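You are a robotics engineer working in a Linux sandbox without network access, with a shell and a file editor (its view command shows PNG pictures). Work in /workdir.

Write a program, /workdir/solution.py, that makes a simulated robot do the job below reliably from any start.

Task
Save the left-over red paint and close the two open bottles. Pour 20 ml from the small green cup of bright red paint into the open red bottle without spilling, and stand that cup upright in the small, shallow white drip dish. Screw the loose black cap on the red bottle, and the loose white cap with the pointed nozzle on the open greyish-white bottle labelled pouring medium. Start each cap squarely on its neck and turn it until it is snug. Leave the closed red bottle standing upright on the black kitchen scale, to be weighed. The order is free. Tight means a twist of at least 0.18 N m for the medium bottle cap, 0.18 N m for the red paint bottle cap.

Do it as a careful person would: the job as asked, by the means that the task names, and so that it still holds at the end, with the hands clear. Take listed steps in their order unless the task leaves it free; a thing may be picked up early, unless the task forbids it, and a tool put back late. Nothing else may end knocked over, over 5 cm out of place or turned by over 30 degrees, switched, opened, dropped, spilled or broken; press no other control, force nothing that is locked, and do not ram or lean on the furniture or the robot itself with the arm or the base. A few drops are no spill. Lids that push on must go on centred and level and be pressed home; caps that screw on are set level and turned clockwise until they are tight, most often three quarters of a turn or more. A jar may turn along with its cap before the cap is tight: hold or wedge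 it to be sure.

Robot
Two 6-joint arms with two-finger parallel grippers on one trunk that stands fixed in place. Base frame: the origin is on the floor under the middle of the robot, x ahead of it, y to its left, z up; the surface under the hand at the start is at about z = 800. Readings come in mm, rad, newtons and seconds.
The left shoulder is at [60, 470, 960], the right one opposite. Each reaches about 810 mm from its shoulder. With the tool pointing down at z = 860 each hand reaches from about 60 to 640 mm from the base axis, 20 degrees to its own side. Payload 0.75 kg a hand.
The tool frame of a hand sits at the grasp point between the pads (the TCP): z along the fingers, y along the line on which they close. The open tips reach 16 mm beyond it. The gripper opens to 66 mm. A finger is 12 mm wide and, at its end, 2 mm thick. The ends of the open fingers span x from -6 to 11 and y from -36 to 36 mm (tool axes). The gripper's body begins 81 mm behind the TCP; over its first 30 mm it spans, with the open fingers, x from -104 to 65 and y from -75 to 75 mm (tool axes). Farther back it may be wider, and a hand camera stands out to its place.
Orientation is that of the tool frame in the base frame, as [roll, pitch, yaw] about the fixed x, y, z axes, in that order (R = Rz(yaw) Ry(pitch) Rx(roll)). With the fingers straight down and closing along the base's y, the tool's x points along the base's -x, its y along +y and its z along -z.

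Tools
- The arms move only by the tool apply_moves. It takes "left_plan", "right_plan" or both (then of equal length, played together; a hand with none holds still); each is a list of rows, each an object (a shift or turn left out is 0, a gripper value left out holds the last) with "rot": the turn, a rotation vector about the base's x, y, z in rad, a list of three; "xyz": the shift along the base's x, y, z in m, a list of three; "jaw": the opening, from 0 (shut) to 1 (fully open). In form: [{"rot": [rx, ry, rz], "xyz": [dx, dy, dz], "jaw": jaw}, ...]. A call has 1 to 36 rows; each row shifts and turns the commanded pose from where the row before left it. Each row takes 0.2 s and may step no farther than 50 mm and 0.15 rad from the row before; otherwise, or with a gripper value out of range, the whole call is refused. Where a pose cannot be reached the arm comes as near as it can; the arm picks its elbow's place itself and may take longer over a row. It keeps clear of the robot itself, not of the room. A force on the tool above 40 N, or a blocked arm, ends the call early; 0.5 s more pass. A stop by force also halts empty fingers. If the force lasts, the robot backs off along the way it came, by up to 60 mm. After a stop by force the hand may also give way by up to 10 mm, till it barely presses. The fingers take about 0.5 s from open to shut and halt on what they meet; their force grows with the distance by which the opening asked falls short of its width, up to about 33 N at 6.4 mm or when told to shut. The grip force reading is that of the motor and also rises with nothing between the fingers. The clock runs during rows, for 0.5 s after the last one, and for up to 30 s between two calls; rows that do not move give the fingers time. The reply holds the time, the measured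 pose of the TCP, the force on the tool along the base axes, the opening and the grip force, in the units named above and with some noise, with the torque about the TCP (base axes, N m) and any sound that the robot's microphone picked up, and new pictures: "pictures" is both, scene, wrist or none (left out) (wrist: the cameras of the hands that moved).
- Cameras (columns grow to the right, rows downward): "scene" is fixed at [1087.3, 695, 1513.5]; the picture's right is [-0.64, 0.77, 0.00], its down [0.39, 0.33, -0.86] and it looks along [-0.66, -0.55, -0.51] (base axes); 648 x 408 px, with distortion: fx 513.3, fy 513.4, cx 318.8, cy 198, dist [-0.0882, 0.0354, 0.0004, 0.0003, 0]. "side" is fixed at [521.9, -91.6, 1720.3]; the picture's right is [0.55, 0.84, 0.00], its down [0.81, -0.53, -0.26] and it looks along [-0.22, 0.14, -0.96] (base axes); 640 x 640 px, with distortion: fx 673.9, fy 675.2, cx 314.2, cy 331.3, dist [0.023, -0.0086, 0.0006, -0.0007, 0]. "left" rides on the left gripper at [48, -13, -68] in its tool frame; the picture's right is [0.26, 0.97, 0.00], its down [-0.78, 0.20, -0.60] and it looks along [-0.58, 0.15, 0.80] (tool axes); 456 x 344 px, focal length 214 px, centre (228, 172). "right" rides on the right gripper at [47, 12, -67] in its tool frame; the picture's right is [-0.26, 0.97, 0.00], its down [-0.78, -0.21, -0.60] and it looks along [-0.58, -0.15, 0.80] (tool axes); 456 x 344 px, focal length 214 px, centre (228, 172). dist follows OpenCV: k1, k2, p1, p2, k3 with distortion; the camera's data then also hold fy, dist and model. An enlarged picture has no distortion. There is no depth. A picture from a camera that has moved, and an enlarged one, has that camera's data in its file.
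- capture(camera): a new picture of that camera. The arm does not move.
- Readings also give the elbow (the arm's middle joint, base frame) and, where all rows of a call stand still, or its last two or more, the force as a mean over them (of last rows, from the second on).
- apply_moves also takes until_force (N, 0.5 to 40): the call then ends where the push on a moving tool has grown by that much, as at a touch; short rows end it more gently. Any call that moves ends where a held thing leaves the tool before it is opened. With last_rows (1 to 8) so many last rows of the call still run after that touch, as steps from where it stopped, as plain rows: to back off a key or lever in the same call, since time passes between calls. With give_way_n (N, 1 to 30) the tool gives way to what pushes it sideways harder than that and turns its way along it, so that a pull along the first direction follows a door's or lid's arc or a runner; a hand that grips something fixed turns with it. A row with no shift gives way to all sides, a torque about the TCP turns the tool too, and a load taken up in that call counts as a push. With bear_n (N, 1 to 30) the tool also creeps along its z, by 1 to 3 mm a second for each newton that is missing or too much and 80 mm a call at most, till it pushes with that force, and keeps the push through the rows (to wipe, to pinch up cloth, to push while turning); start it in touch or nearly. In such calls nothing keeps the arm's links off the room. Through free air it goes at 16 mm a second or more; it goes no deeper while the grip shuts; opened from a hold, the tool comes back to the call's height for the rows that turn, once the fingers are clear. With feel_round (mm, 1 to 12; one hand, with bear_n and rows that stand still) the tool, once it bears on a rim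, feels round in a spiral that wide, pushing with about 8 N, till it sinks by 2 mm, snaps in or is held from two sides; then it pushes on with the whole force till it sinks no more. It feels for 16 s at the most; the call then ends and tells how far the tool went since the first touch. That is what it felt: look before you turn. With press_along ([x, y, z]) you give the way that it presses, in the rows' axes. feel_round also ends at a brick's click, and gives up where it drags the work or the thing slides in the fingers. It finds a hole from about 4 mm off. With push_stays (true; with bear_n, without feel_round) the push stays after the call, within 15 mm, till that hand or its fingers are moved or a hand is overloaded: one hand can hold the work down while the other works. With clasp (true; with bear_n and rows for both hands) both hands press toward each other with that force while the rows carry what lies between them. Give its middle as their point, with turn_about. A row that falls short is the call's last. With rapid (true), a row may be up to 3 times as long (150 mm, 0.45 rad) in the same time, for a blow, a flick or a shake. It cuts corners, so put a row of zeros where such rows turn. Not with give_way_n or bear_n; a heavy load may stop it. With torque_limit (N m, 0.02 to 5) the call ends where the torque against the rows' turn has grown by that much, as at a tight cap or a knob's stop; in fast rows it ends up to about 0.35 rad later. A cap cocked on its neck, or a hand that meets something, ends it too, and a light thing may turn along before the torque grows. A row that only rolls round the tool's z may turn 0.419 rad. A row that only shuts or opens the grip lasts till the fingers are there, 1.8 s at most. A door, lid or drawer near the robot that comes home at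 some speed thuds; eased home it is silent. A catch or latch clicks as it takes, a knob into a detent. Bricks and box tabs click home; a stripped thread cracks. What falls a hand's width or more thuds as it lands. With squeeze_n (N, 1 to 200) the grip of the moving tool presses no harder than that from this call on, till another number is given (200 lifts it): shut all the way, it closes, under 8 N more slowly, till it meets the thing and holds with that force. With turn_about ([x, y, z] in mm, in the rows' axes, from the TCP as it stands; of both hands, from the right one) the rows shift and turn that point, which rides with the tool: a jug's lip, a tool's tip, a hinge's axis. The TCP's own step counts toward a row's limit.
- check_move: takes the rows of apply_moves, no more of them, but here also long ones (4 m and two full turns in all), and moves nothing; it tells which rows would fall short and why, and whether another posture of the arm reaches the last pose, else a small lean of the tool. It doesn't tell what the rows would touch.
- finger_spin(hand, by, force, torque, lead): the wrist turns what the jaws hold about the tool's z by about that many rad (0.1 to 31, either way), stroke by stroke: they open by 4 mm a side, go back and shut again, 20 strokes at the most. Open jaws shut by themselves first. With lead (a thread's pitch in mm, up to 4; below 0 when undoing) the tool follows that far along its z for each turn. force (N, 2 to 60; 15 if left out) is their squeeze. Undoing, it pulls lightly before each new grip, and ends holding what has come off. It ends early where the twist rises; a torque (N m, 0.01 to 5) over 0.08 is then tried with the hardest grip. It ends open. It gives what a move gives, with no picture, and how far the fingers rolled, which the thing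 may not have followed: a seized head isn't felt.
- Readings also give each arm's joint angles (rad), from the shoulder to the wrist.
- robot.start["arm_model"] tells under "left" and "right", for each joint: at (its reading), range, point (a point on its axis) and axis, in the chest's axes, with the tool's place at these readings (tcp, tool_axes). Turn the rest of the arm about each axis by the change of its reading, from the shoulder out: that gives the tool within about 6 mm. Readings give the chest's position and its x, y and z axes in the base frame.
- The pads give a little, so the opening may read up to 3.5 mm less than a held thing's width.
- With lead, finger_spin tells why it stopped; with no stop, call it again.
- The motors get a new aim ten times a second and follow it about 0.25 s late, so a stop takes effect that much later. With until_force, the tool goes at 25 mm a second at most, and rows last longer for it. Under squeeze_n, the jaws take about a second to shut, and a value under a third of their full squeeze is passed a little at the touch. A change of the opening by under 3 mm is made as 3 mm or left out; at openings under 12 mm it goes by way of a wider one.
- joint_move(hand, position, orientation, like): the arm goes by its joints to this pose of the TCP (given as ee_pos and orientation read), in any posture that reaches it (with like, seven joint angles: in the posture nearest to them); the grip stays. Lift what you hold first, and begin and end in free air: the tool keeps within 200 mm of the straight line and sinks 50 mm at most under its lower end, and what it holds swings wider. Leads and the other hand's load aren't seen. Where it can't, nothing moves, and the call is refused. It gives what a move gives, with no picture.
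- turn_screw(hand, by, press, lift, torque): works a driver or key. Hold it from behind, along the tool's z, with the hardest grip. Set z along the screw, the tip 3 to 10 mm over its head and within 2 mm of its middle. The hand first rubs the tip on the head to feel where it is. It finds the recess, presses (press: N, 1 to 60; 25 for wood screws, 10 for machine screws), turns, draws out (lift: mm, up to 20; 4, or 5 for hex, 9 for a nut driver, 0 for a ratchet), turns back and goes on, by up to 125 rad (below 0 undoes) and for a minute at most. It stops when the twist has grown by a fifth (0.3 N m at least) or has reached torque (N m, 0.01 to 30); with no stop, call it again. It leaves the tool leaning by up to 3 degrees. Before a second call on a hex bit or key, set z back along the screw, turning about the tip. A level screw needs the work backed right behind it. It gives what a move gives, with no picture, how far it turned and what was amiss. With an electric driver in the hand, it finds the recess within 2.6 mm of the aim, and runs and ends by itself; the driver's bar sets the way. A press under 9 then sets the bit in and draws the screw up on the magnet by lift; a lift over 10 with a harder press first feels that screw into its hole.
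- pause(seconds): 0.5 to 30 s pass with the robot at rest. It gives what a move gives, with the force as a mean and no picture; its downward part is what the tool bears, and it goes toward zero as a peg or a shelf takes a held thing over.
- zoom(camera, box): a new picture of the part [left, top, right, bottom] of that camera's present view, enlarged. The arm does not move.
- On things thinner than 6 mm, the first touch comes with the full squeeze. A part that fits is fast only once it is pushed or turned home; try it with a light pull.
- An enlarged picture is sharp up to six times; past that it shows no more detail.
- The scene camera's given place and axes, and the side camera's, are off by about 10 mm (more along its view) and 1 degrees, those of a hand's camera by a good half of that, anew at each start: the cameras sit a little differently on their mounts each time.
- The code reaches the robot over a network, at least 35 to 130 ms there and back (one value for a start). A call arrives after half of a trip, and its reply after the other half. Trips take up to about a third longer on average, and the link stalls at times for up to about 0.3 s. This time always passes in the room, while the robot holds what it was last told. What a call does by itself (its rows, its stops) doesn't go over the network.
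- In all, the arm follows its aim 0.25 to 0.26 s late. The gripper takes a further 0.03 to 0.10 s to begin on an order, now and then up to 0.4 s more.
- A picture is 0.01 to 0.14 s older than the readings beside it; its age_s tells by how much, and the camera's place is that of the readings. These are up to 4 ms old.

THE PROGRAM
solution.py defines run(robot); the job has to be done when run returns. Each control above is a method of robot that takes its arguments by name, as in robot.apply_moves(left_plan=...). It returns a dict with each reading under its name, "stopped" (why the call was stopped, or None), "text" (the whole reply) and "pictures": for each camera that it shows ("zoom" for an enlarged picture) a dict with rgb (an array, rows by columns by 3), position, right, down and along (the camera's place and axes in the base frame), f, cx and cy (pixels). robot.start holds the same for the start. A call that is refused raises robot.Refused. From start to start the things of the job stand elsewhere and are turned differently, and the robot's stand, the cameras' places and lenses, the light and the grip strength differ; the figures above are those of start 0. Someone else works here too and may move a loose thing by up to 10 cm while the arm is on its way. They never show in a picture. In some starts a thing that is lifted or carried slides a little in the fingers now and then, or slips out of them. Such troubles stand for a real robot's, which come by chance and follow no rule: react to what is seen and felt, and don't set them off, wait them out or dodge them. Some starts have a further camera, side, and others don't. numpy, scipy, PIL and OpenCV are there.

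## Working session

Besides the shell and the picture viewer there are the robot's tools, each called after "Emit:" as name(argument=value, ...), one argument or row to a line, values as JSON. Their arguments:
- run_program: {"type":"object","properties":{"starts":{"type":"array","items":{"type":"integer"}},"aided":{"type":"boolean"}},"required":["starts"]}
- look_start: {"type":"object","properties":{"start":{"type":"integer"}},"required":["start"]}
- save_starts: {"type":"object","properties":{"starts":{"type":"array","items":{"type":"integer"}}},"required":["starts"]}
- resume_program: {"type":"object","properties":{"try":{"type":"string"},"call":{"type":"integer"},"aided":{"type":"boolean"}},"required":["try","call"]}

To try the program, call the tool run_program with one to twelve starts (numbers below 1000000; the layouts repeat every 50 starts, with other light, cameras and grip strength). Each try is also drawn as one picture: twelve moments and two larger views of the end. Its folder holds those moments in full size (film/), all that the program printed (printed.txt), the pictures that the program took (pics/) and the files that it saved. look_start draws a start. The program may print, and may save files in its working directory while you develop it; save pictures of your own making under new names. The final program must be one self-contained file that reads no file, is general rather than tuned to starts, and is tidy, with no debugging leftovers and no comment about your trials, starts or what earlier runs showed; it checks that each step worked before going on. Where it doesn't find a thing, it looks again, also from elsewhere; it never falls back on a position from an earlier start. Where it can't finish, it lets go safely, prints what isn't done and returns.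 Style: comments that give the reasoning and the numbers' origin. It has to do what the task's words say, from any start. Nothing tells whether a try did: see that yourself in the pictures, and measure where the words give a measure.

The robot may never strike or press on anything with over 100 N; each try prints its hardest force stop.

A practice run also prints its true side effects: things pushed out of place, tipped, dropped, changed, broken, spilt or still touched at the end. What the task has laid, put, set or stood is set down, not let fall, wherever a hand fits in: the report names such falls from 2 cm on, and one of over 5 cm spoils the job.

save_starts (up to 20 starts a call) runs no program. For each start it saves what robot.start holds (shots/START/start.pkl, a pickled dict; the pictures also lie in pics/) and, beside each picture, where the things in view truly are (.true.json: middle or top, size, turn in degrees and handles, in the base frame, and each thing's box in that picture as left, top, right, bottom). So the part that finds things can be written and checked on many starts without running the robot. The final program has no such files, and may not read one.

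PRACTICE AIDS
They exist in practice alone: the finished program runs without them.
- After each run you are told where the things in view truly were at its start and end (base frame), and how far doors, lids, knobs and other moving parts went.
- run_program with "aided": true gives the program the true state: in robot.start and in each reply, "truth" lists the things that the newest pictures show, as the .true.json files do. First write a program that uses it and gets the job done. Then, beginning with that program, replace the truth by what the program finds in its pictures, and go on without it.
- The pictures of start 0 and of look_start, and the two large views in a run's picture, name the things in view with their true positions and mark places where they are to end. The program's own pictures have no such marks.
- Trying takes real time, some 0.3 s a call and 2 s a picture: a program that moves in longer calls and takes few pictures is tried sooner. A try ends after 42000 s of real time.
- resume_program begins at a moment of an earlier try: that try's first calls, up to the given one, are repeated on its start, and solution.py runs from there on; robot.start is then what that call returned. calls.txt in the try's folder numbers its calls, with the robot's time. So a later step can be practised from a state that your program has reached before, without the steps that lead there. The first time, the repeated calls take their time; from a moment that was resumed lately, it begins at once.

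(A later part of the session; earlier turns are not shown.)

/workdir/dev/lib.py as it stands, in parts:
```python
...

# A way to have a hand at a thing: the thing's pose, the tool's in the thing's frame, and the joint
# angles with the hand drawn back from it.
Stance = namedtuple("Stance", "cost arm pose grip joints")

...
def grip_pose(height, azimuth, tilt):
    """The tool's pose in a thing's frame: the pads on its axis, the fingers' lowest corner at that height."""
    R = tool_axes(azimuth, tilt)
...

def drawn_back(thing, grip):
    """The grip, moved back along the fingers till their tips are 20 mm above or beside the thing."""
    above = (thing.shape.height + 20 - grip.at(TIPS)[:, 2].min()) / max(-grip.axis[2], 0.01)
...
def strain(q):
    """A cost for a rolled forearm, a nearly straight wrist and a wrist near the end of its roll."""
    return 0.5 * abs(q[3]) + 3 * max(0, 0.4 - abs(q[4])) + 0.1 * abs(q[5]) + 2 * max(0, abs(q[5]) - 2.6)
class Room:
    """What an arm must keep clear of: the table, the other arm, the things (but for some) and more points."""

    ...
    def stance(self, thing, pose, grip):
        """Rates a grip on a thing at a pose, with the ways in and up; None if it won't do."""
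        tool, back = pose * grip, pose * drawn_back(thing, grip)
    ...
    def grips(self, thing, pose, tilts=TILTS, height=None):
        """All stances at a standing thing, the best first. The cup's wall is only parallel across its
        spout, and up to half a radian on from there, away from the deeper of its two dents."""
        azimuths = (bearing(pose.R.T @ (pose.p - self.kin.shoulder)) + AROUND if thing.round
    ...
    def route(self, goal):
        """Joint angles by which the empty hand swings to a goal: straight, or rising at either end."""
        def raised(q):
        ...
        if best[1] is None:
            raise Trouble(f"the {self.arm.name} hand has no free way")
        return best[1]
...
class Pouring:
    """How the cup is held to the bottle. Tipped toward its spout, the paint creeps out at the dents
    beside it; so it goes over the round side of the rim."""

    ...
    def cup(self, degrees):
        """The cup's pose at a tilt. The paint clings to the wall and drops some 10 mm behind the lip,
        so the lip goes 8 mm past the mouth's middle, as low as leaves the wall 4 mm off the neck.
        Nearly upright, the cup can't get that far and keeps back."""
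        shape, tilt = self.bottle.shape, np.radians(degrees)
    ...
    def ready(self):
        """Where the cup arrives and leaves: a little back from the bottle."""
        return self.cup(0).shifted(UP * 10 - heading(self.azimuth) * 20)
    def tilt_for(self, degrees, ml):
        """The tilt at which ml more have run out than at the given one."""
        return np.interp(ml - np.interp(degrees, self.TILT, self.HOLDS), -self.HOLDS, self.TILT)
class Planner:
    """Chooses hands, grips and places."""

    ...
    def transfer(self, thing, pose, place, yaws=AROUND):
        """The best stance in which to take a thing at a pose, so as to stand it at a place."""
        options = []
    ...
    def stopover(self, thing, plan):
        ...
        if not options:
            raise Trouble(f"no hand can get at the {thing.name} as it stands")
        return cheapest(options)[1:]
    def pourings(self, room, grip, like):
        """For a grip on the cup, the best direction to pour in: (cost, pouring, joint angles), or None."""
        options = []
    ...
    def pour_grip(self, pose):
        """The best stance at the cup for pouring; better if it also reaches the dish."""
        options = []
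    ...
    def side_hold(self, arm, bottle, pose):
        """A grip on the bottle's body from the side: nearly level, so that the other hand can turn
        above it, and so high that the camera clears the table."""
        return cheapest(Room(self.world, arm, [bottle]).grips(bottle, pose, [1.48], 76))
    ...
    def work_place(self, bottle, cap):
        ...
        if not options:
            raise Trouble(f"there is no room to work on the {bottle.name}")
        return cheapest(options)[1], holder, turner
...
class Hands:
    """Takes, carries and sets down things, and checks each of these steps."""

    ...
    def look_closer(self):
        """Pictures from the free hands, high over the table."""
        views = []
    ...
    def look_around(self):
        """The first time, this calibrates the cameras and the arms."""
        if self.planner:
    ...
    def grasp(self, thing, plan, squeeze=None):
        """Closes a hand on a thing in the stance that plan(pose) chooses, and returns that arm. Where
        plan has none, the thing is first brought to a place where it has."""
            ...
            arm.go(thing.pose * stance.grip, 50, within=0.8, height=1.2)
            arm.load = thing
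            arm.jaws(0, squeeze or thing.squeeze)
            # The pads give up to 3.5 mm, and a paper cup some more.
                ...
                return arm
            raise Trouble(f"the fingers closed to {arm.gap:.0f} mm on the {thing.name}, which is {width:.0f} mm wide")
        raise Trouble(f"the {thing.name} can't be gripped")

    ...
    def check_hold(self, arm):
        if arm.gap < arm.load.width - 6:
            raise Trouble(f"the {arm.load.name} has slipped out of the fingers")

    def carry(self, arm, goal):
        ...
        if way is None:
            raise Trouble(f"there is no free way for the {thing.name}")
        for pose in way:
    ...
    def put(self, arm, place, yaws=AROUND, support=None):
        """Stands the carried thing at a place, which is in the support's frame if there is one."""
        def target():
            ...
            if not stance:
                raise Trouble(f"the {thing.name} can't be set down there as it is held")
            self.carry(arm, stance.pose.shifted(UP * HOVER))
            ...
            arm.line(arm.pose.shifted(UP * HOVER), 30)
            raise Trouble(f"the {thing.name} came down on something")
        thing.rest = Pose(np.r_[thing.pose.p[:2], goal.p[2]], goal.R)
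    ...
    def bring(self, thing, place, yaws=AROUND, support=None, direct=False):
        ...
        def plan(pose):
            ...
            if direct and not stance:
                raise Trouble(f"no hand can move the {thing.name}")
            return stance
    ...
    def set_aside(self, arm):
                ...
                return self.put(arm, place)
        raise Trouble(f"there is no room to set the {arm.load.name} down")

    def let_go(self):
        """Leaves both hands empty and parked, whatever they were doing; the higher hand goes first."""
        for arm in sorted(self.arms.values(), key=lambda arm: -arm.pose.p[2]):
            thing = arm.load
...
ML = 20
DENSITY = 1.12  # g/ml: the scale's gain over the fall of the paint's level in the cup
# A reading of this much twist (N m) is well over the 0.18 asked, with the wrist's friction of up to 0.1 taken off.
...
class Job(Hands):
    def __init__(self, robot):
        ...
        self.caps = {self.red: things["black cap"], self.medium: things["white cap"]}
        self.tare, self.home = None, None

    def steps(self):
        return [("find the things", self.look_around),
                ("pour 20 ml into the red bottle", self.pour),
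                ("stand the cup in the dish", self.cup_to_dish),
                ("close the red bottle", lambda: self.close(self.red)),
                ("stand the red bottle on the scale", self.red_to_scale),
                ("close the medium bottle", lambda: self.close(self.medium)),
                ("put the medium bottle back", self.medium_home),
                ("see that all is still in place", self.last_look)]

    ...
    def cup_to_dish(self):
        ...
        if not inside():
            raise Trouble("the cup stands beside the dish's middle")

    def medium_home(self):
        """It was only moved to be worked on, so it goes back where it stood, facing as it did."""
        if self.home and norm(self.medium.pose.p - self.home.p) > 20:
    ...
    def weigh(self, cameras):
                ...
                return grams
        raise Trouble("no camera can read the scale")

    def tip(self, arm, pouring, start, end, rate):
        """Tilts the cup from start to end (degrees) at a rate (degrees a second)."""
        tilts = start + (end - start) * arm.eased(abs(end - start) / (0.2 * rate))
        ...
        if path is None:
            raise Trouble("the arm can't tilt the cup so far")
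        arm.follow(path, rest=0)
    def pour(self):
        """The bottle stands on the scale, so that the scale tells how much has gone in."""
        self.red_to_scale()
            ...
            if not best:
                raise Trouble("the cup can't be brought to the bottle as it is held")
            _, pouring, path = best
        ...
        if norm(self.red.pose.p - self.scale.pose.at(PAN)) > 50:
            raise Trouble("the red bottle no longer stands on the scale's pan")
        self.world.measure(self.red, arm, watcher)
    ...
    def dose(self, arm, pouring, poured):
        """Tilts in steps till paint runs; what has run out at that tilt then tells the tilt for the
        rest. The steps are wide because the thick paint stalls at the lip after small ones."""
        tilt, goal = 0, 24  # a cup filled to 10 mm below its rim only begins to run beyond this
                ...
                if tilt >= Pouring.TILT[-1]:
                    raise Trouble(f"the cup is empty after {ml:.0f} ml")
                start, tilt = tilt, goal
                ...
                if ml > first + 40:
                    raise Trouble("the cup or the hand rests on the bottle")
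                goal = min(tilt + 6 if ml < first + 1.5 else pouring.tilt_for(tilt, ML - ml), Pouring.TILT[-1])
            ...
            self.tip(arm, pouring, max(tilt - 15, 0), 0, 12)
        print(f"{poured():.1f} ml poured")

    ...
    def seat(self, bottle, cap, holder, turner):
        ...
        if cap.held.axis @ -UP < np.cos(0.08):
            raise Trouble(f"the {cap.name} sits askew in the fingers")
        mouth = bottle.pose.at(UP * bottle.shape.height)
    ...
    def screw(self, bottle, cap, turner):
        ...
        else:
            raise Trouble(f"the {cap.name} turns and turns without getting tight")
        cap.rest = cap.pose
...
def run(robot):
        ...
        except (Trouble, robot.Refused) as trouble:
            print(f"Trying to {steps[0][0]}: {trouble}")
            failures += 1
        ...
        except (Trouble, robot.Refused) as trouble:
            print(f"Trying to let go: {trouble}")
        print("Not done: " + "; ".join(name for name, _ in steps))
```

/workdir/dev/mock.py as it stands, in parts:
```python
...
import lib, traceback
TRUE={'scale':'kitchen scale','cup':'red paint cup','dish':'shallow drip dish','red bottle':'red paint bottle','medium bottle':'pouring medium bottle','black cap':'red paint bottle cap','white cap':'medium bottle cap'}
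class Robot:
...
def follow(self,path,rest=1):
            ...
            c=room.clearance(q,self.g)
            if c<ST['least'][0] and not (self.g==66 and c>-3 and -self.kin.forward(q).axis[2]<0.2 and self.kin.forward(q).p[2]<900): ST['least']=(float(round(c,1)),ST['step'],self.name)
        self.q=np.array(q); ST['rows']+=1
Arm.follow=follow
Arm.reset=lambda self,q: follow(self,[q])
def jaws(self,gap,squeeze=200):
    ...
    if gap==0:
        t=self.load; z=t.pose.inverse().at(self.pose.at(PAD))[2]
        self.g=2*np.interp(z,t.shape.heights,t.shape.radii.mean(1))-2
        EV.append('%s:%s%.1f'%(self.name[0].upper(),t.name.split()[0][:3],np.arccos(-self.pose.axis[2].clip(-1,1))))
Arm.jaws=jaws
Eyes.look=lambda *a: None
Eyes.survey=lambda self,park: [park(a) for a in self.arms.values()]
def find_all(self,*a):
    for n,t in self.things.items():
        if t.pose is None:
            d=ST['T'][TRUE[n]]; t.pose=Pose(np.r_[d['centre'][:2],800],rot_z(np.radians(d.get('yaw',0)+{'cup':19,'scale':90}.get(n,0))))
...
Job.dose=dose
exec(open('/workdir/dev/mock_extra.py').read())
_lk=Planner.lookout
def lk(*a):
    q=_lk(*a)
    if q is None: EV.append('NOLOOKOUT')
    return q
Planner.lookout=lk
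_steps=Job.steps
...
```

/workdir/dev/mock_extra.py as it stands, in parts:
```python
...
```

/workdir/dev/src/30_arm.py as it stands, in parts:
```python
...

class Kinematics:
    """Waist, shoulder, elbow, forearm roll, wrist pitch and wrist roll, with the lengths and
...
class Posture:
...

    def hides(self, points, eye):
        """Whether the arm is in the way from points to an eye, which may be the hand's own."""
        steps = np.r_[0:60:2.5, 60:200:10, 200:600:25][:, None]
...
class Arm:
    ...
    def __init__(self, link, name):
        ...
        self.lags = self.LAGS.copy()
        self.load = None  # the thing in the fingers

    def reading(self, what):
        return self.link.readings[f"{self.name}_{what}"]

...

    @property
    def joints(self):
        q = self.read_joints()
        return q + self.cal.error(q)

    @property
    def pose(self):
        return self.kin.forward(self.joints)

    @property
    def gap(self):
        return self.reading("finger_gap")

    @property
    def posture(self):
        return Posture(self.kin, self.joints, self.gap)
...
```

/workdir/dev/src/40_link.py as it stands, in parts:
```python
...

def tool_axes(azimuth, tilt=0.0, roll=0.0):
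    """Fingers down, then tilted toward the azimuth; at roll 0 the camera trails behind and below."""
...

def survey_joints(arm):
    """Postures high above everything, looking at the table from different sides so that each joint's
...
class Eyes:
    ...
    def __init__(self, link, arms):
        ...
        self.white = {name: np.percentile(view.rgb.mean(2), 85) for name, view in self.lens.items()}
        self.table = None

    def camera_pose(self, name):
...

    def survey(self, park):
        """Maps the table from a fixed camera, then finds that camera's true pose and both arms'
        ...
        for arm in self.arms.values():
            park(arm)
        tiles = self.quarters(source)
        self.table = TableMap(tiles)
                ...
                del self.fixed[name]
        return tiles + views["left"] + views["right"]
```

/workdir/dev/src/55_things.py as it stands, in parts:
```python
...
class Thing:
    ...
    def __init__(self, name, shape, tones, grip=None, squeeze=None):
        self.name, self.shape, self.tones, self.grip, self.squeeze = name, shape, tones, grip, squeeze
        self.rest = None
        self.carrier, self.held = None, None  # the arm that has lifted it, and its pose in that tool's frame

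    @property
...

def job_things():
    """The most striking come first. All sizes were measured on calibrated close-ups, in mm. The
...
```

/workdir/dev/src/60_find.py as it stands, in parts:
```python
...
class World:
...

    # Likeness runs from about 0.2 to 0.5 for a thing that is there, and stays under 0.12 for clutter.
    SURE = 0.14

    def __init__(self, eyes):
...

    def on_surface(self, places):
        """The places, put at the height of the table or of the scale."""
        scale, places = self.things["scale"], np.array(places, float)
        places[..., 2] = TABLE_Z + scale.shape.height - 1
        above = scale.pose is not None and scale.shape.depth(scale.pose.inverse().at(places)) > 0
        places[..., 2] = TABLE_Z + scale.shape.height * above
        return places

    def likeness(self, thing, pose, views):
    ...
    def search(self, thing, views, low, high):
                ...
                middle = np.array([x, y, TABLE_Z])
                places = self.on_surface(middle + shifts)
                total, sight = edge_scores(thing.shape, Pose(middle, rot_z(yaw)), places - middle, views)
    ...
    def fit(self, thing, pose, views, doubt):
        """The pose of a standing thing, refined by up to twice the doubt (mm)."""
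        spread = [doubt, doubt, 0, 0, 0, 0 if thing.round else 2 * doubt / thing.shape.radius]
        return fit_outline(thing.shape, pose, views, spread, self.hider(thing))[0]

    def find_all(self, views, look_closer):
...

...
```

```bash
cd /workdir; cat > dev/src/70_plan.py <<'EOF'


# ---------------------------------------------------------------- planning

# Things travel this high above what they stand on: more than the arm sags on its way, and so low
# that a thing which slips has no real fall.
HOVER = 20.0
AROUND = np.radians(np.arange(0, 360, 20))
TILTS = (0, 0.3, -0.3, 0.6, -0.6, 0.9, -0.9)
PAD, TIPS = np.array([0, 0, 9.0]), np.array([[-3, 0, 16], [8.5, 0, 16]])  # in the tool's frame
STROKE = 2.7  # the wrist rolls this far (rad) to either side of its middle; its stops are at 3.0

# A way to have a hand at a thing: the thing's pose, the tool's in the thing's frame, and the joint
# angles with the hand drawn back from it.
Stance = namedtuple("Stance", "cost arm pose grip joints")


def by_cost(options):
    return sorted(filter(None, options), key=lambda option: option[0])


def cheapest(options):
    return next(iter(by_cost(options)), None)


def grip_pose(height, azimuth, tilt):
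    """The tool's pose in a thing's frame: the pads on its axis, the fingers' lowest corner at that height."""
    R = tool_axes(azimuth, tilt)
    return Pose(UP * (height - ((TIPS - PAD) @ R[2]).min()) - R @ PAD, R)


def drawn_back(thing, grip):
    """The grip, moved back along the fingers till their tips are 20 mm above or beside the thing."""
    above = (thing.shape.height + 20 - grip.at(TIPS)[:, 2].min()) / max(-grip.axis[2], 0.01)
    beside = (thing.shape.radius + 32) / max(norm(grip.axis[:2]), 0.01)
    return grip.shifted(-grip.axis * max(40, min(above, beside)))


def strain(q):
    """A cost for a rolled forearm, a nearly straight wrist and a wrist near the end of its roll."""
    return 0.5 * abs(q[3]) + 3 * max(0, 0.4 - abs(q[4])) + 0.1 * abs(q[5]) + 2 * max(0, abs(q[5]) - 2.6)


def change(q, like):
    """A cost for turning the wrist's joints, and for bending the wrist over to the other side."""
    return 0.15 * abs(q - like)[3:].sum() + 2 * (q[4] * like[4] < 0)


class Room:
    """What an arm must keep clear of: the table, the other arm, the things (but for some) and more points."""

    def __init__(self, world, arm, but=(), more=()):
        self.arm, self.kin = arm, arm.kin
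        arms = [other.posture.points() for other in world.eyes.arms.values() if other is not arm]
        things = [thing.pose.at(thing.shape.skin) for thing in world.others(*but)]
        self.cloud = np.concatenate([*things, *arms, *more, world.clutter()])

    def clearance(self, q, gap, load=None, grip=None):
        posture = Posture(self.kin, q, gap)
        least = min(np.min(posture.distances(self.cloud)), posture.tool.at(Posture.SKIN)[:, 2].min() - TABLE_Z)
        if load:
            least = min(least, -load.shape.depth((grip * posture.tool.inverse()).at(self.cloud)).max())
        return least

    def inward(self, pose):
        return -heading(bearing(pose.p - self.kin.shoulder))

    def stance(self, thing, pose, grip):
        """Rates a grip on a thing at a pose, with the ways in and up; None if it won't do."""
        tool, back = pose * grip, pose * drawn_back(thing, grip)
        poses = [back, tool.shifted((back.p - tool.p) / 2), tool, tool.shifted(UP * (HOVER + 10))]
        path = self.kin.trace(poses, slack=10)
        if path is None or Posture(self.kin, path[2], 66).distances(pose.at(thing.shape.skin))[1].min() < 8:
            return None
        clear = min(self.clearance(q, thing.opening) for q in path)
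        if clear < 7:
            return None
        stretched = self.kin.inverse(poses[3], slack=30) is None
        cost = strain(path[2]) + 0.6 * norm(grip.axis[:2]) + 0.5 * stretched + 4 * max(0, 1 - clear / 30) ** 2
        return Stance(cost, self.arm, pose, grip, path[0])

    def grips(self, thing, pose, tilts=TILTS, height=None):
        """All stances at a standing thing, the best first. The cup's wall is only parallel across its
        spout, and up to half a radian on from there, away from the deeper of its two dents."""
        azimuths = (bearing(pose.R.T @ (pose.p - self.kin.shoulder)) + AROUND if thing.round
                    else np.add.outer([0, np.pi], [0, -0.25, -0.5]).ravel())
        return by_cost(self.stance(thing, pose, grip_pose(height or thing.grip, azimuth, tilt))
                       for azimuth, tilt in product(azimuths, tilts))

    def puts(self, thing, grip, like, place, yaws=AROUND):
        """All stances that stand a gripped thing at a place, coming from joint angles like; the best first."""
        stances = filter(None, (self.stance(thing, Pose(place, rot_z(yaw)), grip) for yaw in yaws))
        return by_cost(stance._replace(cost=stance.cost + change(stance.joints, like)) for stance in stances)

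    def route(self, goal):
        """Joint angles by which the empty hand swings to a goal: straight, or rising at either end."""
        def raised(q):
            tool = self.kin.forward(q)
            for up, back in ((80, 0), (0, 70), (80, 70), (170, 0), (170, 70), (170, 140), (260, 70), (260, 160)):
                yield self.kin.inverse(tool.shifted(UP * up + self.inward(tool) * back), q)

        def clear(a, b):
            steps = int(abs(b - a) @ [25, 25, 20, 8, 10, 6]) + 2  # about every 20 mm
            return min(min(self.clearance(q, gap), self.kin.forward(q).p[2] - TABLE_Z - 20)
                       for q in np.linspace(a, b, steps))
        start, gap = self.arm.joints, self.arm.gap
        wanted = min(25, clear(start, start) - 3, clear(goal, goal) - 3)
        ends = [[(q, clear(end, q)) for q in [end, *raised(end)] if q is not None] for end in (start, goal)]
        best = min(5, wanted - 1), None
        for (a, out), (b, into) in sorted(product(*ends), key=lambda o: norm(o[0][0] - start) + norm(o[1][0] - goal)):
            least = min(out, into) if min(out, into) <= best[0] else min(out, into, clear(a, b))
            if least > best[0]:
                best = least, [q for q in (a, b) if q is not start and q is not goal] + [goal]
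                if least >= wanted:
                    break
        if best[1] is None:
            raise Trouble(f"the {self.arm.name} hand has no free way")
        return best[1]

    def carry(self, thing, grip, start, like, goal):
        """Tool poses by which a gripped thing goes upright and as low as it can, from the tool's pose
        start with joint angles like these, to its own pose goal; or None."""
        def clear(path):
            return min(self.clearance(q, thing.opening - 12, thing, grip) for q in path)

        def raised(pose, top):
            """Near the end of its reach the arm can only rise by drawing in."""
            poses = [pose.shifted(UP * (top - pose.p[2]) + self.inward(pose) * back) for back in (0, 40, 80, 120)]
            return next((pose for pose in poses if self.kin.inverse(pose, like, 5) is not None), poses[0])
        goal = goal * grip
        first, last = self.kin.inverse(start, like), self.kin.inverse(goal, like)
        if first is None or last is None:
            return None
        aside, wanted = np.cross(UP, heading(bearing(goal.p - start.p))), min(20, clear([first, last]) - 3)
        best = min(3, wanted - 1), None
        for lift, detour in sorted(product((0, 30, 60, 110, 170), (0, 50, -50, 100, -100, 150, -150)),
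                                   key=lambda way: way[0] + 0.4 * abs(way[1])):
            up, over = (raised(end, max(start.p[2], goal.p[2]) + lift) for end in (start, goal))
            middle = self.arm.between(up, over, 0.5).shifted(aside * detour)
            # Where the short way round would cross the wrist's stop, the thing is turned the long way.
            halfway = self.kin.inverse(middle, like)
            round_about = halfway is None or abs(halfway[5] - (first[5] + last[5]) / 2) > np.pi / 2
            corners = [start, up, *[Pose(middle.p, rot_z(np.pi * round_about) @ middle.R)] * bool(detour or round_about),
                       over, goal]
            legs, path = [(a, b) for a, b in zip(corners, corners[1:]) if norm(b.minus(a)) > 0.01], [first]
            for a, b in legs:
                leg = path and self.arm.straight(a, b, 75, path[-1])
                path = leg and path + leg
            if path and clear(path) > best[0]:
                best = clear(path), [b for _, b in legs]
                if best[0] > wanted:
                    break
        return best[1]

    def delivery(self, thing, grip, start, like, place, yaws=AROUND):
        """The best stance for standing a gripped thing at a place that also has a way to it; or None."""
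        for stance in self.puts(thing, grip, like, place, yaws)[:4]:
            if self.carry(thing, grip, start, like, stance.pose.shifted(UP * HOVER)) is not None:
                return stance
        return None


class Pouring:
    """How the cup is held to the bottle. Tipped toward its spout, the paint creeps out at the dents
    beside it; so it goes over the round side of the rim."""

    LIP = np.array([-27.9, 0, 53.6])
    # What the cup's cone holds (ml) up to its lip at a tilt (degrees), integrated from its shape.
    TILT = np.array([20, 28, 36, 40, 44, 48, 52, 56, 60, 64, 68, 72, 76, 80, 84])
    HOLDS = np.array([75.6, 67, 57.5, 52.2, 46.4, 39.9, 33.3, 27, 21.3, 16.1, 11.5, 7.6, 4.2, 1.6, 0])

    def __init__(self, bottle, azimuth):
        self.bottle, self.azimuth = bottle, azimuth

    def cup(self, degrees):
        """The cup's pose at a tilt. The paint clings to the wall and drops some 10 mm behind the lip,
        so the lip goes 8 mm past the mouth's middle, as low as leaves the wall 4 mm off the neck.
        Nearly upright, the cup can't get that far and keeps back."""
        shape, tilt = self.bottle.shape, np.radians(degrees)
        cos, sin = np.cos(tilt + 0.096), np.sin(tilt + 0.096)  # of the wall, which flares by 5 in 52
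        gap = 4 + 4 * max(0, 1 - tilt / 0.5)
        radii, below = shape.radii[-18:, 0], shape.height - shape.heights[-18:]
        high = np.clip((gap + (radii[-2] + 8) * cos) / sin, 8, 28)
        across = min(8, (((high + below) * sin - gap) / max(cos, 0.01) - radii).min())
        R = rot_z(self.azimuth) @ rot_y(tilt) @ rot_z(np.pi)
        lip = self.bottle.pose.at(UP * shape.height) + heading(self.azimuth) * across + UP * high
        return Pose(lip - R @ self.LIP, R)

    def ready(self):
        """Where the cup arrives and leaves: a little back from the bottle."""
        return self.cup(0).shifted(UP * 10 - heading(self.azimuth) * 20)

    def tilt_for(self, degrees, ml):
        """The tilt at which ml more have run out than at the given one."""
        return np.interp(ml - np.interp(degrees, self.TILT, self.HOLDS), -self.HOLDS, self.TILT)


class Planner:
    """Chooses hands, grips and places."""

    def __init__(self, world):
        self.world = world
        self.scale, self.cup, self.red, self.dish = map(world.things.get, ("scale", "cup", "red bottle", "dish"))
        # The strip between the things, as first found, is known to be table.
        x, y, _ = np.concatenate([thing.pose.at(thing.shape.skin) for thing in world.others()]).T
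        self.strip = np.arange(x.min() + 35, self.scale.pose.p[0] + 100, 20), np.arange(y.min(), y.max(), 20)

    def free_arms(self):
        return [arm for arm in self.world.eyes.arms.values() if not arm.load]

    def spots(self, thing, grid=None):
        """Free places for a thing on the strip, or on another grid; near and roomy ones first."""
        places = np.array([(x, y, TABLE_Z) for x, y in product(*(self.strip if grid is None else grid))])
        cloud = Room(self.world, thing.carrier or self.free_arms()[0], [thing]).cloud
        cloud = cloud[cloud[:, 2] < TABLE_Z + 250]
        room = norm(places[:, None, :2] - cloud[:, :2]).min(1) - thing.shape.radius
        order = np.argsort(norm(places - thing.pose.p) + 3 * np.maximum(0, 60 - room))
        return [place for place in places[order[room[order] > 20]] if self.world.on_surface(place)[2] == TABLE_Z]

    def transfer(self, thing, pose, place, yaws=AROUND):
        """The best stance in which to take a thing at a pose, so as to stand it at a place."""
        options = []
        for arm in self.free_arms():
            room, costs = Room(self.world, arm, [thing]), [np.inf]
            for pick in room.grips(thing, pose):
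                puts = pick.cost < min(costs) and room.puts(thing, pick.grip, pick.joints, place, yaws)
                if puts:
                    costs.append(pick.cost + puts[0].cost)
                    options.append((costs[-1], room, pick))
        for cost, room, pick in by_cost(options)[:6]:
            if room.delivery(thing, pick.grip, pose.shifted(UP * HOVER) * pick.grip, pick.joints, place, yaws):
                return pick._replace(cost=cost)
        return None

    def stopover(self, thing, plan):
        """A place on the table, and a choice of turns, to which a thing can be brought and from which
        plan(pose) has a way, also if it ends up a little off; or None."""
        options = []
        for place in self.spots(thing)[::3][:20]:
            for yaw in [bearing(thing.pose.R[:, 0])] if thing.round else AROUND[::3]:
                onward = plan(Pose(place, rot_z(yaw)))
                yaws = AROUND if thing.round else [yaw]
                there = onward and self.transfer(thing, thing.pose, place, yaws)
                if there:
                    options.append((onward.cost + there.cost, place, yaws))
            if len(options) > 3:
                break
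        return cheapest(options)[1:] if options else None

    def out_of_the_way(self, thing):
        """The bottle that stands nearest to a thing, and a place well away from it; or None."""
        bottles = [(norm(other.pose.p - thing.pose.p), other) for other in self.world.others(thing)
                   if other.shape.height > 100 and not other.carrier]
        if bottles and cheapest(bottles)[0] < 200:
            bottle = cheapest(bottles)[1]
            for place in [place for place in self.spots(bottle) if norm(place - thing.pose.p) > 200][:30:3]:
                if self.transfer(bottle, bottle.pose, place):
                    return bottle, place
        return None

    def pouring(self, room, grip, start, like):
        """For a grip on the cup, the best direction to pour in: (cost, pouring, joint angles), or None."""
        options = []
        for azimuth in AROUND:
            pouring = Pouring(self.red, azimuth)
            cups = [pouring.ready()] + [pouring.cup(degrees) for degrees in range(0, 85, 12)]
            path = room.kin.trace([cup * grip for cup in cups], slack=15)
            clear = min(room.clearance(q, 50) for q in path) if path else 0
            if clear > 8:
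                cost = (np.mean([strain(q) for q in path[4:]]) + 0.5 * abs(np.diff(path, axis=0))[:, 3].sum()
                        + change(path[0], like) + 3 * max(0, 1 - clear / 20) ** 2)
                options.append((cost, pouring, path))
        return next((option for option in by_cost(options)[:3]
                     if room.carry(self.cup, grip, start, like, option[1].ready()) is not None), None)

    def pour_grip(self, pose):
        """The best stance at the cup for pouring; better if it also reaches the dish."""
        options = []
        for arm in self.free_arms():
            room = Room(self.world, arm, [self.cup])
            for pick in room.grips(self.cup, pose):
                if options and pick.cost > cheapest(options).cost:
                    break
                pour = self.pouring(room, pick.grip, pose.shifted(UP * HOVER) * pick.grip, pick.joints)
                if pour:
                    puts = room.puts(self.cup, pick.grip, pour[2][0], self.dish.pose.p)
                    options.append(pick._replace(cost=pick.cost + pour[0] + min([4] + [put.cost for put in puts])))
        return cheapest(options)

    def lookouts(self, arm, pourer, path):
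        """Joint angles at which a hand's camera sees the scale's display while the other pours, each
        from another direction than those before, since a lamp may be mirrored in it."""
        postures = [Posture(pourer.kin, q, 50) for q in path]
        room = Room(self.world, arm, more=[posture.points() for posture in postures])
        corners = self.scale.pose.at(DISPLAY + np.array(list(product((-16, 16), (-36, 0, 36), [0]))))
        middle, lens, tried = corners.mean(0), self.world.eyes.lens[arm.name], []
        for distance, z, swing, tilt in product((200, 260, 320, 380), (1050, 1120), (0, 0.35, -0.35), (0.3, 0.6, 0.9)):
            azimuth = bearing(middle - arm.kin.shoulder) + swing
            place = middle - heading(azimuth) * distance + UP * (z - middle[2])
            q = arm.kin.inverse(Pose(place, tool_axes(azimuth, tilt)), slack=15)
            if q is None or strain(q) > 1 or room.clearance(q, 66) < 50:
                continue
            lens.pose = arm.kin.forward(q) * arm.cal.seat()
            eye, screens = lens.pose.p, postures + [Posture(arm.kin, q, 60), *self.world.others(self.scale, self.cup)]
            if (lens.inside(lens.pixels(corners), 25).all() and all(unit(eye - middle) @ old < 0.97 for old in tried)
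                    and not any(screen.hides(corners, eye).any() for screen in screens)):
                tried.append(unit(eye - middle))
                yield q

    def side_hold(self, arm, bottle, pose):
        """A grip on the bottle's body from the side: nearly level, so that the other hand can turn
        above it, and so high that the camera clears the table."""
        return cheapest(Room(self.world, arm, [bottle]).grips(bottle, pose, [1.48], 76))

    def cap_grip(self, arm, cap, pose, but=(), more=()):
        """A cap is turned about the tool's axis, so it has to be taken from straight above."""
        return cheapest(Room(self.world, arm, [cap, *but], more).grips(cap, pose, [0]))

    @staticmethod
    def on_neck(arm, cap, foot):
        """The upright tool's pose on a cap with its foot there, the wrist wound back for a full stroke."""
        return Pose(foot + UP * grip_pose(cap.grip, 0, 0).p[2], tool_axes(bearing(foot - arm.kin.shoulder), 0, -STROKE))

    def work_place(self, bottle, cap, holder, turner):
        """Where one hand can hold the bottle while the other fetches and turns the cap; or None."""
        around, options = Room(self.world, turner, [bottle, cap]), []
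        for place in [bottle.pose.p] * int(bottle.pose.p[2] < TABLE_Z + 5) + self.spots(bottle):
            pose = Pose(place, bottle.pose.R)
            top = self.on_neck(turner, cap, pose.at(UP * bottle.shape.height))
            path = turner.kin.trace([top.shifted(UP * (cap.shape.height + 5)), top.shifted(UP * -14)], slack=10)
            hold = path and self.side_hold(holder, bottle, pose)
            if not hold or min(around.clearance(path[1] + turner.roll(angle), 50) for angle in range(6)) < 20:
                continue
            holding = Posture(holder.kin, holder.kin.inverse(pose * hold.grip, hold.joints), 60)
            fetch = cap.pose and self.cap_grip(turner, cap, cap.pose, [bottle], [pose.at(bottle.shape.skin), holding.points()])
            if fetch or not cap.pose:
                moved = norm(place - bottle.pose.p)
                options.append((hold.cost + (fetch.cost if fetch else 0) + moved / 300 + (moved > 0), place))
            if len(options) > 25:
                break
        return next((place for _, place in by_cost(options)[:8]
                     if place is bottle.pose.p or self.transfer(bottle, bottle.pose, place)), None)
EOF
cat > dev/src/80_job.py <<'EOF'


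# ---------------------------------------------------------------- handling things

class Hands:
    """Takes, carries and sets down things, and checks each of these steps."""

    def __init__(self, robot):
        self.link = Link(robot)
        self.arms = {name: Arm(self.link, name) for name in ("left", "right")}
        self.eyes = Eyes(self.link, self.arms)
        self.world = World(self.eyes)
        self.planner = None

    def travel(self, arm, goal):
        for q in Room(self.world, arm).route(goal):
            arm.swing(q)

    def park(self, arm):
        if abs(arm.parking - arm.joints).max() > 0.15:
            self.travel(arm, arm.parking)

    def look_closer(self):
        """Pictures from the free hands, high over the table."""
        views = []
        for arm in self.arms.values():
            if not arm.load:
                for q in survey_joints(arm):
                    self.travel(arm, q)
                    views.append(self.eyes.look(arm))
                self.park(arm)
        return views

    def look_around(self):
        """The first time, this calibrates the cameras and the arms."""
        self.world.find_all(self.eyes.overview() if self.eyes.ready else self.eyes.survey(), self.look_closer)
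        self.planner = self.planner or Planner(self.world)

    def make_reachable(self, thing, plan):
        """For a thing at which plan(pose) has no stance: brings it elsewhere, or a bottle out of its way."""
        stopover = self.planner.stopover(thing, plan)
        move = (thing, *stopover) if stopover else self.planner.out_of_the_way(thing)
        if not move:
            raise Trouble(f"no hand can get at the {thing.name} as it stands")
        self.bring(*move, direct=True)

    def grasp(self, thing, plan, squeeze=None):
        """Closes a hand on a thing in the stance that plan(pose) chooses, and returns that arm."""
        for _ in range(5):
            stance = plan(thing.pose)
            for arm in self.planner.free_arms():
                if not stance or arm is not stance.arm:
                    self.park(arm)
            if not stance:
                self.make_reachable(thing, plan)
                continue
            arm, back = stance.arm, drawn_back(thing, stance.grip)
            arm.jaws(thing.opening)
            self.travel(arm, stance.joints)
            arm.settle(thing.pose * back, within=3)
            if self.world.refresh(arm, thing):
                continue
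            self.world.measure(thing, arm)
            # The fingertips are lined up just before they pass the thing, and again at the grip.
            arm.go(thing.pose * back.shifted(back.axis * 15), 50, within=1, height=2)
            arm.go(thing.pose * stance.grip, 50, within=0.8, height=1.2)
            arm.load = thing
            arm.jaws(0, squeeze or thing.squeeze)
            # The pads give up to 3.5 mm, and a paper cup some more.
            width = 2 * np.interp(stance.grip.at(PAD)[2], thing.shape.heights, thing.shape.radii.mean(1))
            if not -8 < arm.gap - width < 4:
                raise Trouble(f"the fingers closed to {arm.gap:.0f} mm on the {thing.name}, which is {width:.0f} mm wide")
            # Closing has drawn the thing, or the soft arm, to the middle between the fingers.
            thing.carrier, thing.held, thing.width = arm, arm.pose.inverse() * thing.pose, arm.gap
            thing.held.p[1] -= thing.held.at(UP * stance.grip.at(PAD)[2])[1]
            return arm
        raise Trouble(f"the {thing.name} can't be gripped")

    def take(self, thing, plan):
        arm = self.grasp(thing, plan)
        arm.go(arm.pose.shifted(UP * HOVER), 40, within=3)
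        self.check_hold(arm)
        return arm

    @staticmethod
    def check_hold(arm):
        if arm.gap < arm.load.width - 6:
            raise Trouble(f"the {arm.load.name} has slipped out of the fingers")

    def carry(self, arm, goal):
        thing = arm.load
        way = Room(self.world, arm, [thing]).carry(thing, thing.held.inverse(), arm.pose, arm.joints, goal)
        if way is None:
            raise Trouble(f"there is no free way for the {thing.name}")
        for pose in way:
            arm.go(pose, 90, within=4)
            self.check_hold(arm)

    def delivery(self, arm, place, yaws=AROUND):
        thing = arm.load
        return Room(self.world, arm, [thing]).delivery(thing, thing.held.inverse(), arm.pose, arm.joints, place, yaws)

    def put(self, arm, place, yaws=AROUND, support=None):
        """Stands the carried thing at a place, which is in the support's frame if there is one."""
        def target():
            return support.pose.at(place) if support else place
        thing = arm.load
        for _ in range(4):
            stance = self.delivery(arm, target(), yaws)
            if not stance:
                raise Trouble(f"the {thing.name} can't be set down there as it is held")
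            self.carry(arm, stance.pose.shifted(UP * HOVER))
            if not self.world.refresh(arm, support):
                break
        if support and support.round:
            self.world.measure(support, arm)
        self.world.measure_held(thing, arm)
        goal, grip = Pose(target(), stance.pose.R), thing.held.inverse()
        # Lined up once above the dish's rim and once inside it, the thing is set down with a light touch.
        for height in (13, 5):
            arm.go(goal.shifted(UP * height) * grip, 25, within=1, height=2, point=thing.held.p)
        for _ in range(3):
            arm.line(goal.shifted(-UP * 1.5) * grip, 15)
            if thing.pose.p[2] < goal.p[2] + 1:
                break
        self.check_hold(arm)
        if thing.pose.p[2] > goal.p[2] + 4:
            arm.line(arm.pose.shifted(UP * HOVER), 30)
            raise Trouble(f"the {thing.name} came down on something")
        self.release(arm)

    def release(self, arm):
        """Opens the hand on a standing thing, draws it back and parks it."""
        thing = arm.load
        if thing.carrier is arm:
            thing.rest = Pose(self.world.on_surface(thing.pose.p, thing), rot_z(bearing(thing.pose.R[:, 0])))
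            thing.carrier = None
        arm.jaws(thing.opening)
        arm.load = None
        back = thing.pose * drawn_back(thing, thing.pose.inverse() * arm.pose)
        # At the end of its reach the arm has to draw in as well.
        ways = [back.shifted(-inward * heading(bearing(back.p - arm.kin.shoulder))) for inward in (0, 8, 20)]
        arm.line(next((way for way in ways if arm.straight(arm.pose, way, 60, arm.joints)), back), 60)
        self.park(arm)

    def bring(self, thing, place, yaws=AROUND, support=None, direct=False):
        """Moves a thing to a place, by way of another unless direct, and sees that it stands there."""
        def target():
            return support.pose.at(place) if support else place

        def plan(pose):
            stance = self.planner.transfer(thing, pose, target(), yaws)
            if direct and not stance:
                raise Trouble(f"no hand can move the {thing.name}")
            return stance
        if thing.carrier and not self.delivery(thing.carrier, target(), yaws):
            self.set_aside(thing.carrier)
        self.put(thing.carrier or self.take(thing, plan), place, yaws, support)
        self.world.measure(thing)

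    def set_aside(self, arm):
        for place in self.planner.spots(arm.load)[::2]:
            if self.delivery(arm, place):
                return self.put(arm, place)
        raise Trouble(f"there is no room to set the {arm.load.name} down")

    def let_go(self):
        """Leaves both hands empty and parked, whatever they were doing; the higher hand goes first.
        What is in the air is set down, not dropped."""
        for arm in sorted(self.arms.values(), key=lambda arm: -arm.pose.p[2]):
            thing = arm.load
            if (thing and thing.carrier is arm and arm.gap > thing.width - 6
                    and thing.pose.p[2] > self.world.on_surface(thing.pose.p, thing)[2] + 4):
                self.set_aside(arm)
            elif thing:
                self.release(arm)
            self.park(arm)


# ---------------------------------------------------------------- the job

ML = 20
DENSITY = 1.12  # g/ml: the scale's gain over the fall of the paint's level in the cup
# A reading of this much twist (N m) is well over the 0.18 asked, with the wrist's friction of up to 0.1 taken off.
TIGHT = 0.36
# A cap drops this far (mm) over its neck to the thread, and about one turn of it lower is tight.
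DROP, PITCH = 9.4, 4.0


class Job(Hands):
    def __init__(self, robot):
        super().__init__(robot)
        self.scale, self.cup, self.dish, self.red, self.medium = map(
            self.world.things.get, ("scale", "cup", "dish", "red bottle", "medium bottle"))
        self.caps = {self.red: self.world.things["black cap"], self.medium: self.world.things["white cap"]}
        self.tare, self.home = None, None

    def steps(self):
        return [("find the things", self.look_around),
                ("pour 20 ml into the red bottle", self.pour),
                ("stand the cup in the dish", self.cup_to_dish),
                ("close the red bottle", lambda: self.close(self.red)),
                ("stand the red bottle on the scale", self.red_to_scale),
                ("close the medium bottle", lambda: self.close(self.medium)),
                ("put the medium bottle back", self.medium_home),
                ("see that all is still in place", self.last_look)]

    def red_to_scale(self):
        if norm(self.red.pose.p - self.scale.pose.at(PAN)) > 30:
            self.bring(self.red, PAN, support=self.scale)

    def cup_to_dish(self):
        if not self.world.cup_in_dish():
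            self.bring(self.cup, UP * DISH_FLOOR, support=self.dish)
        if not self.world.cup_in_dish():
            raise Trouble("the cup stands beside the dish's middle")

    def medium_home(self):
        """It was only moved to be worked on, so it goes back where it stood, facing as it did."""
        home = self.medium.home
        if home and norm(self.medium.pose.p - home.p) > 30:
            places = self.planner.spots(self.medium, np.add.outer(home.p[:2], [0, -15, 15]))
            if places:
                self.bring(self.medium, places[0], bearing(home.R[:, 0]) + np.array([0, -0.12, 0.12]))

    def last_look(self):
        self.look_around()
        self.cup_to_dish()
        self.red_to_scale()

    # -------- pouring

    def weigh(self, cameras):
        """The scale's reading or None, from the first of the cameras that shows it; that one moves to the front."""
        for name in list(cameras):
            view = self.eyes.close_up(name, self.scale.pose.at(DISPLAY), 45)
            grams = view and read_display(view, self.scale.pose)
            if grams is not None:
                cameras.sort(key=lambda camera: camera != name)
                return grams
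        return None

    def tip(self, arm, pouring, start, end, rate):
        """Tilts the cup from start to end (degrees) at a rate (degrees a second)."""
        tilts = start + (end - start) * arm.eased(abs(end - start) / (0.2 * rate))
        path = arm.kin.trace([pouring.cup(degrees) * self.cup.held.inverse() for degrees in tilts], arm.joints)
        if path is None:
            raise Trouble("the arm can't tilt the cup so far")
        arm.follow(path, rest=0)

    def pour(self):
        """The bottle stands on the scale, so that the scale tells how much has gone in."""
        def poured():
            for _ in range(3):
                grams = self.weigh(cameras)
                if grams is not None:
                    self.tare = grams if self.tare is None else self.tare
                    return (grams - self.tare) / DENSITY
            raise Trouble("no camera can read the scale")
        self.red_to_scale()
        arm = self.take(self.cup, self.planner.pour_grip)
        for _ in range(4):
            best = self.planner.pouring(Room(self.world, arm, [self.cup]), self.cup.held.inverse(), arm.pose, arm.joints)
            if not best:
                raise Trouble("the cup can't be brought to the bottle as it is held")
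            _, pouring, path = best
            self.carry(arm, pouring.ready())
            if not self.world.refresh(arm, self.red):
                break
        if norm(self.red.pose.p - self.scale.pose.at(PAN)) > 50:
            raise Trouble("the red bottle no longer stands on the scale's pan")
        watcher = self.planner.free_arms()[0]
        cameras = [watcher.name, *self.eyes.fixed]
        watcher.jaws(66)
        for lookout in self.planner.lookouts(watcher, arm, path):
            self.travel(watcher, lookout)
            self.eyes.look(watcher)
            if self.weigh(cameras[:1]) is not None:
                break
        self.world.measure(self.red, arm, watcher)
        self.world.measure_held(self.cup, arm, watcher)
        poured()  # before the cup could touch the bottle
        arm.go(pouring.cup(0) * self.cup.held.inverse(), 30, within=2)
        self.dose(arm, pouring, poured)
        arm.line(pouring.ready() * self.cup.held.inverse(), 30)
        self.park(watcher)

    def dose(self, arm, pouring, poured):
        """Tilts in steps till paint runs; what has run out at that tilt then tells the tilt for the
        rest. The steps are wide because the thick paint stalls at the lip after small ones."""
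        tilt, goal = 0, 24  # a cup filled to 10 mm below its rim only begins to run beyond this
        ml = first = poured()
        try:
            while ml < ML - 2:
                if tilt >= Pouring.TILT[-1]:
                    raise Trouble(f"the cup is empty after {ml:.0f} ml")
                start, tilt = tilt, goal
                self.tip(arm, pouring, start, tilt, 8)
                arm.settle(pouring.cup(tilt) * self.cup.held.inverse(), 2, self.cup.held.at(Pouring.LIP), tries=2)
                self.check_hold(arm)
                readings = [poured()]
                while readings[-1] < ML - 0.5 and (len(readings) < 3 or readings[-1] > readings[-3] + 0.5):
                    self.link.call("pause", seconds=0.7)
                    readings.append(poured())
                ml = readings[-1]
                if ml > first + 40:
                    raise Trouble("the cup or the hand rests on the bottle")
                goal = min(tilt + 6 if ml < first + 1.5 else pouring.tilt_for(tilt, ML - ml), Pouring.TILT[-1])
        finally:
            # Tilted back a little, the cup stays over the mouth till the last drops have fallen.
            self.tip(arm, pouring, tilt, max(tilt - 15, 0), 20)
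            self.link.call("pause", seconds=3)
            self.tip(arm, pouring, max(tilt - 15, 0), 0, 12)
        print(f"{poured():.1f} ml poured")

    # -------- closing

    def close(self, bottle):
        """One hand holds the bottle on the table, and the one nearer to the cap screws that on."""
        def cap_grip(pose):
            return self.planner.cap_grip(turner, cap, pose)
        cap = self.caps[bottle]
        turner, holder = sorted(self.arms.values(), key=lambda arm: norm((cap.pose or bottle.pose).p - arm.kin.shoulder))
        for _ in range(4):
            place = self.planner.work_place(bottle, cap, holder, turner)
            if place is bottle.pose.p:
                break
            if place is not None:
                self.bring(bottle, place)
                break
            if not cap.pose:
                raise Trouble(f"there is no room to work on the {bottle.name}")
            self.make_reachable(cap, cap_grip)
        self.grasp(bottle, lambda pose: self.planner.side_hold(holder, bottle, pose), 28)
        holder.line(holder.pose.shifted(-UP * 3), 15)  # the soft arm would let the bottle float
        if cap.pose:
            self.take(cap, cap_grip)
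            self.start_cap(bottle, cap, turner)
        else:
            self.over_cap(bottle, cap, turner)
        self.tighten(bottle, cap, turner)
        self.release(turner)
        self.release(holder)
        self.world.measure(bottle)

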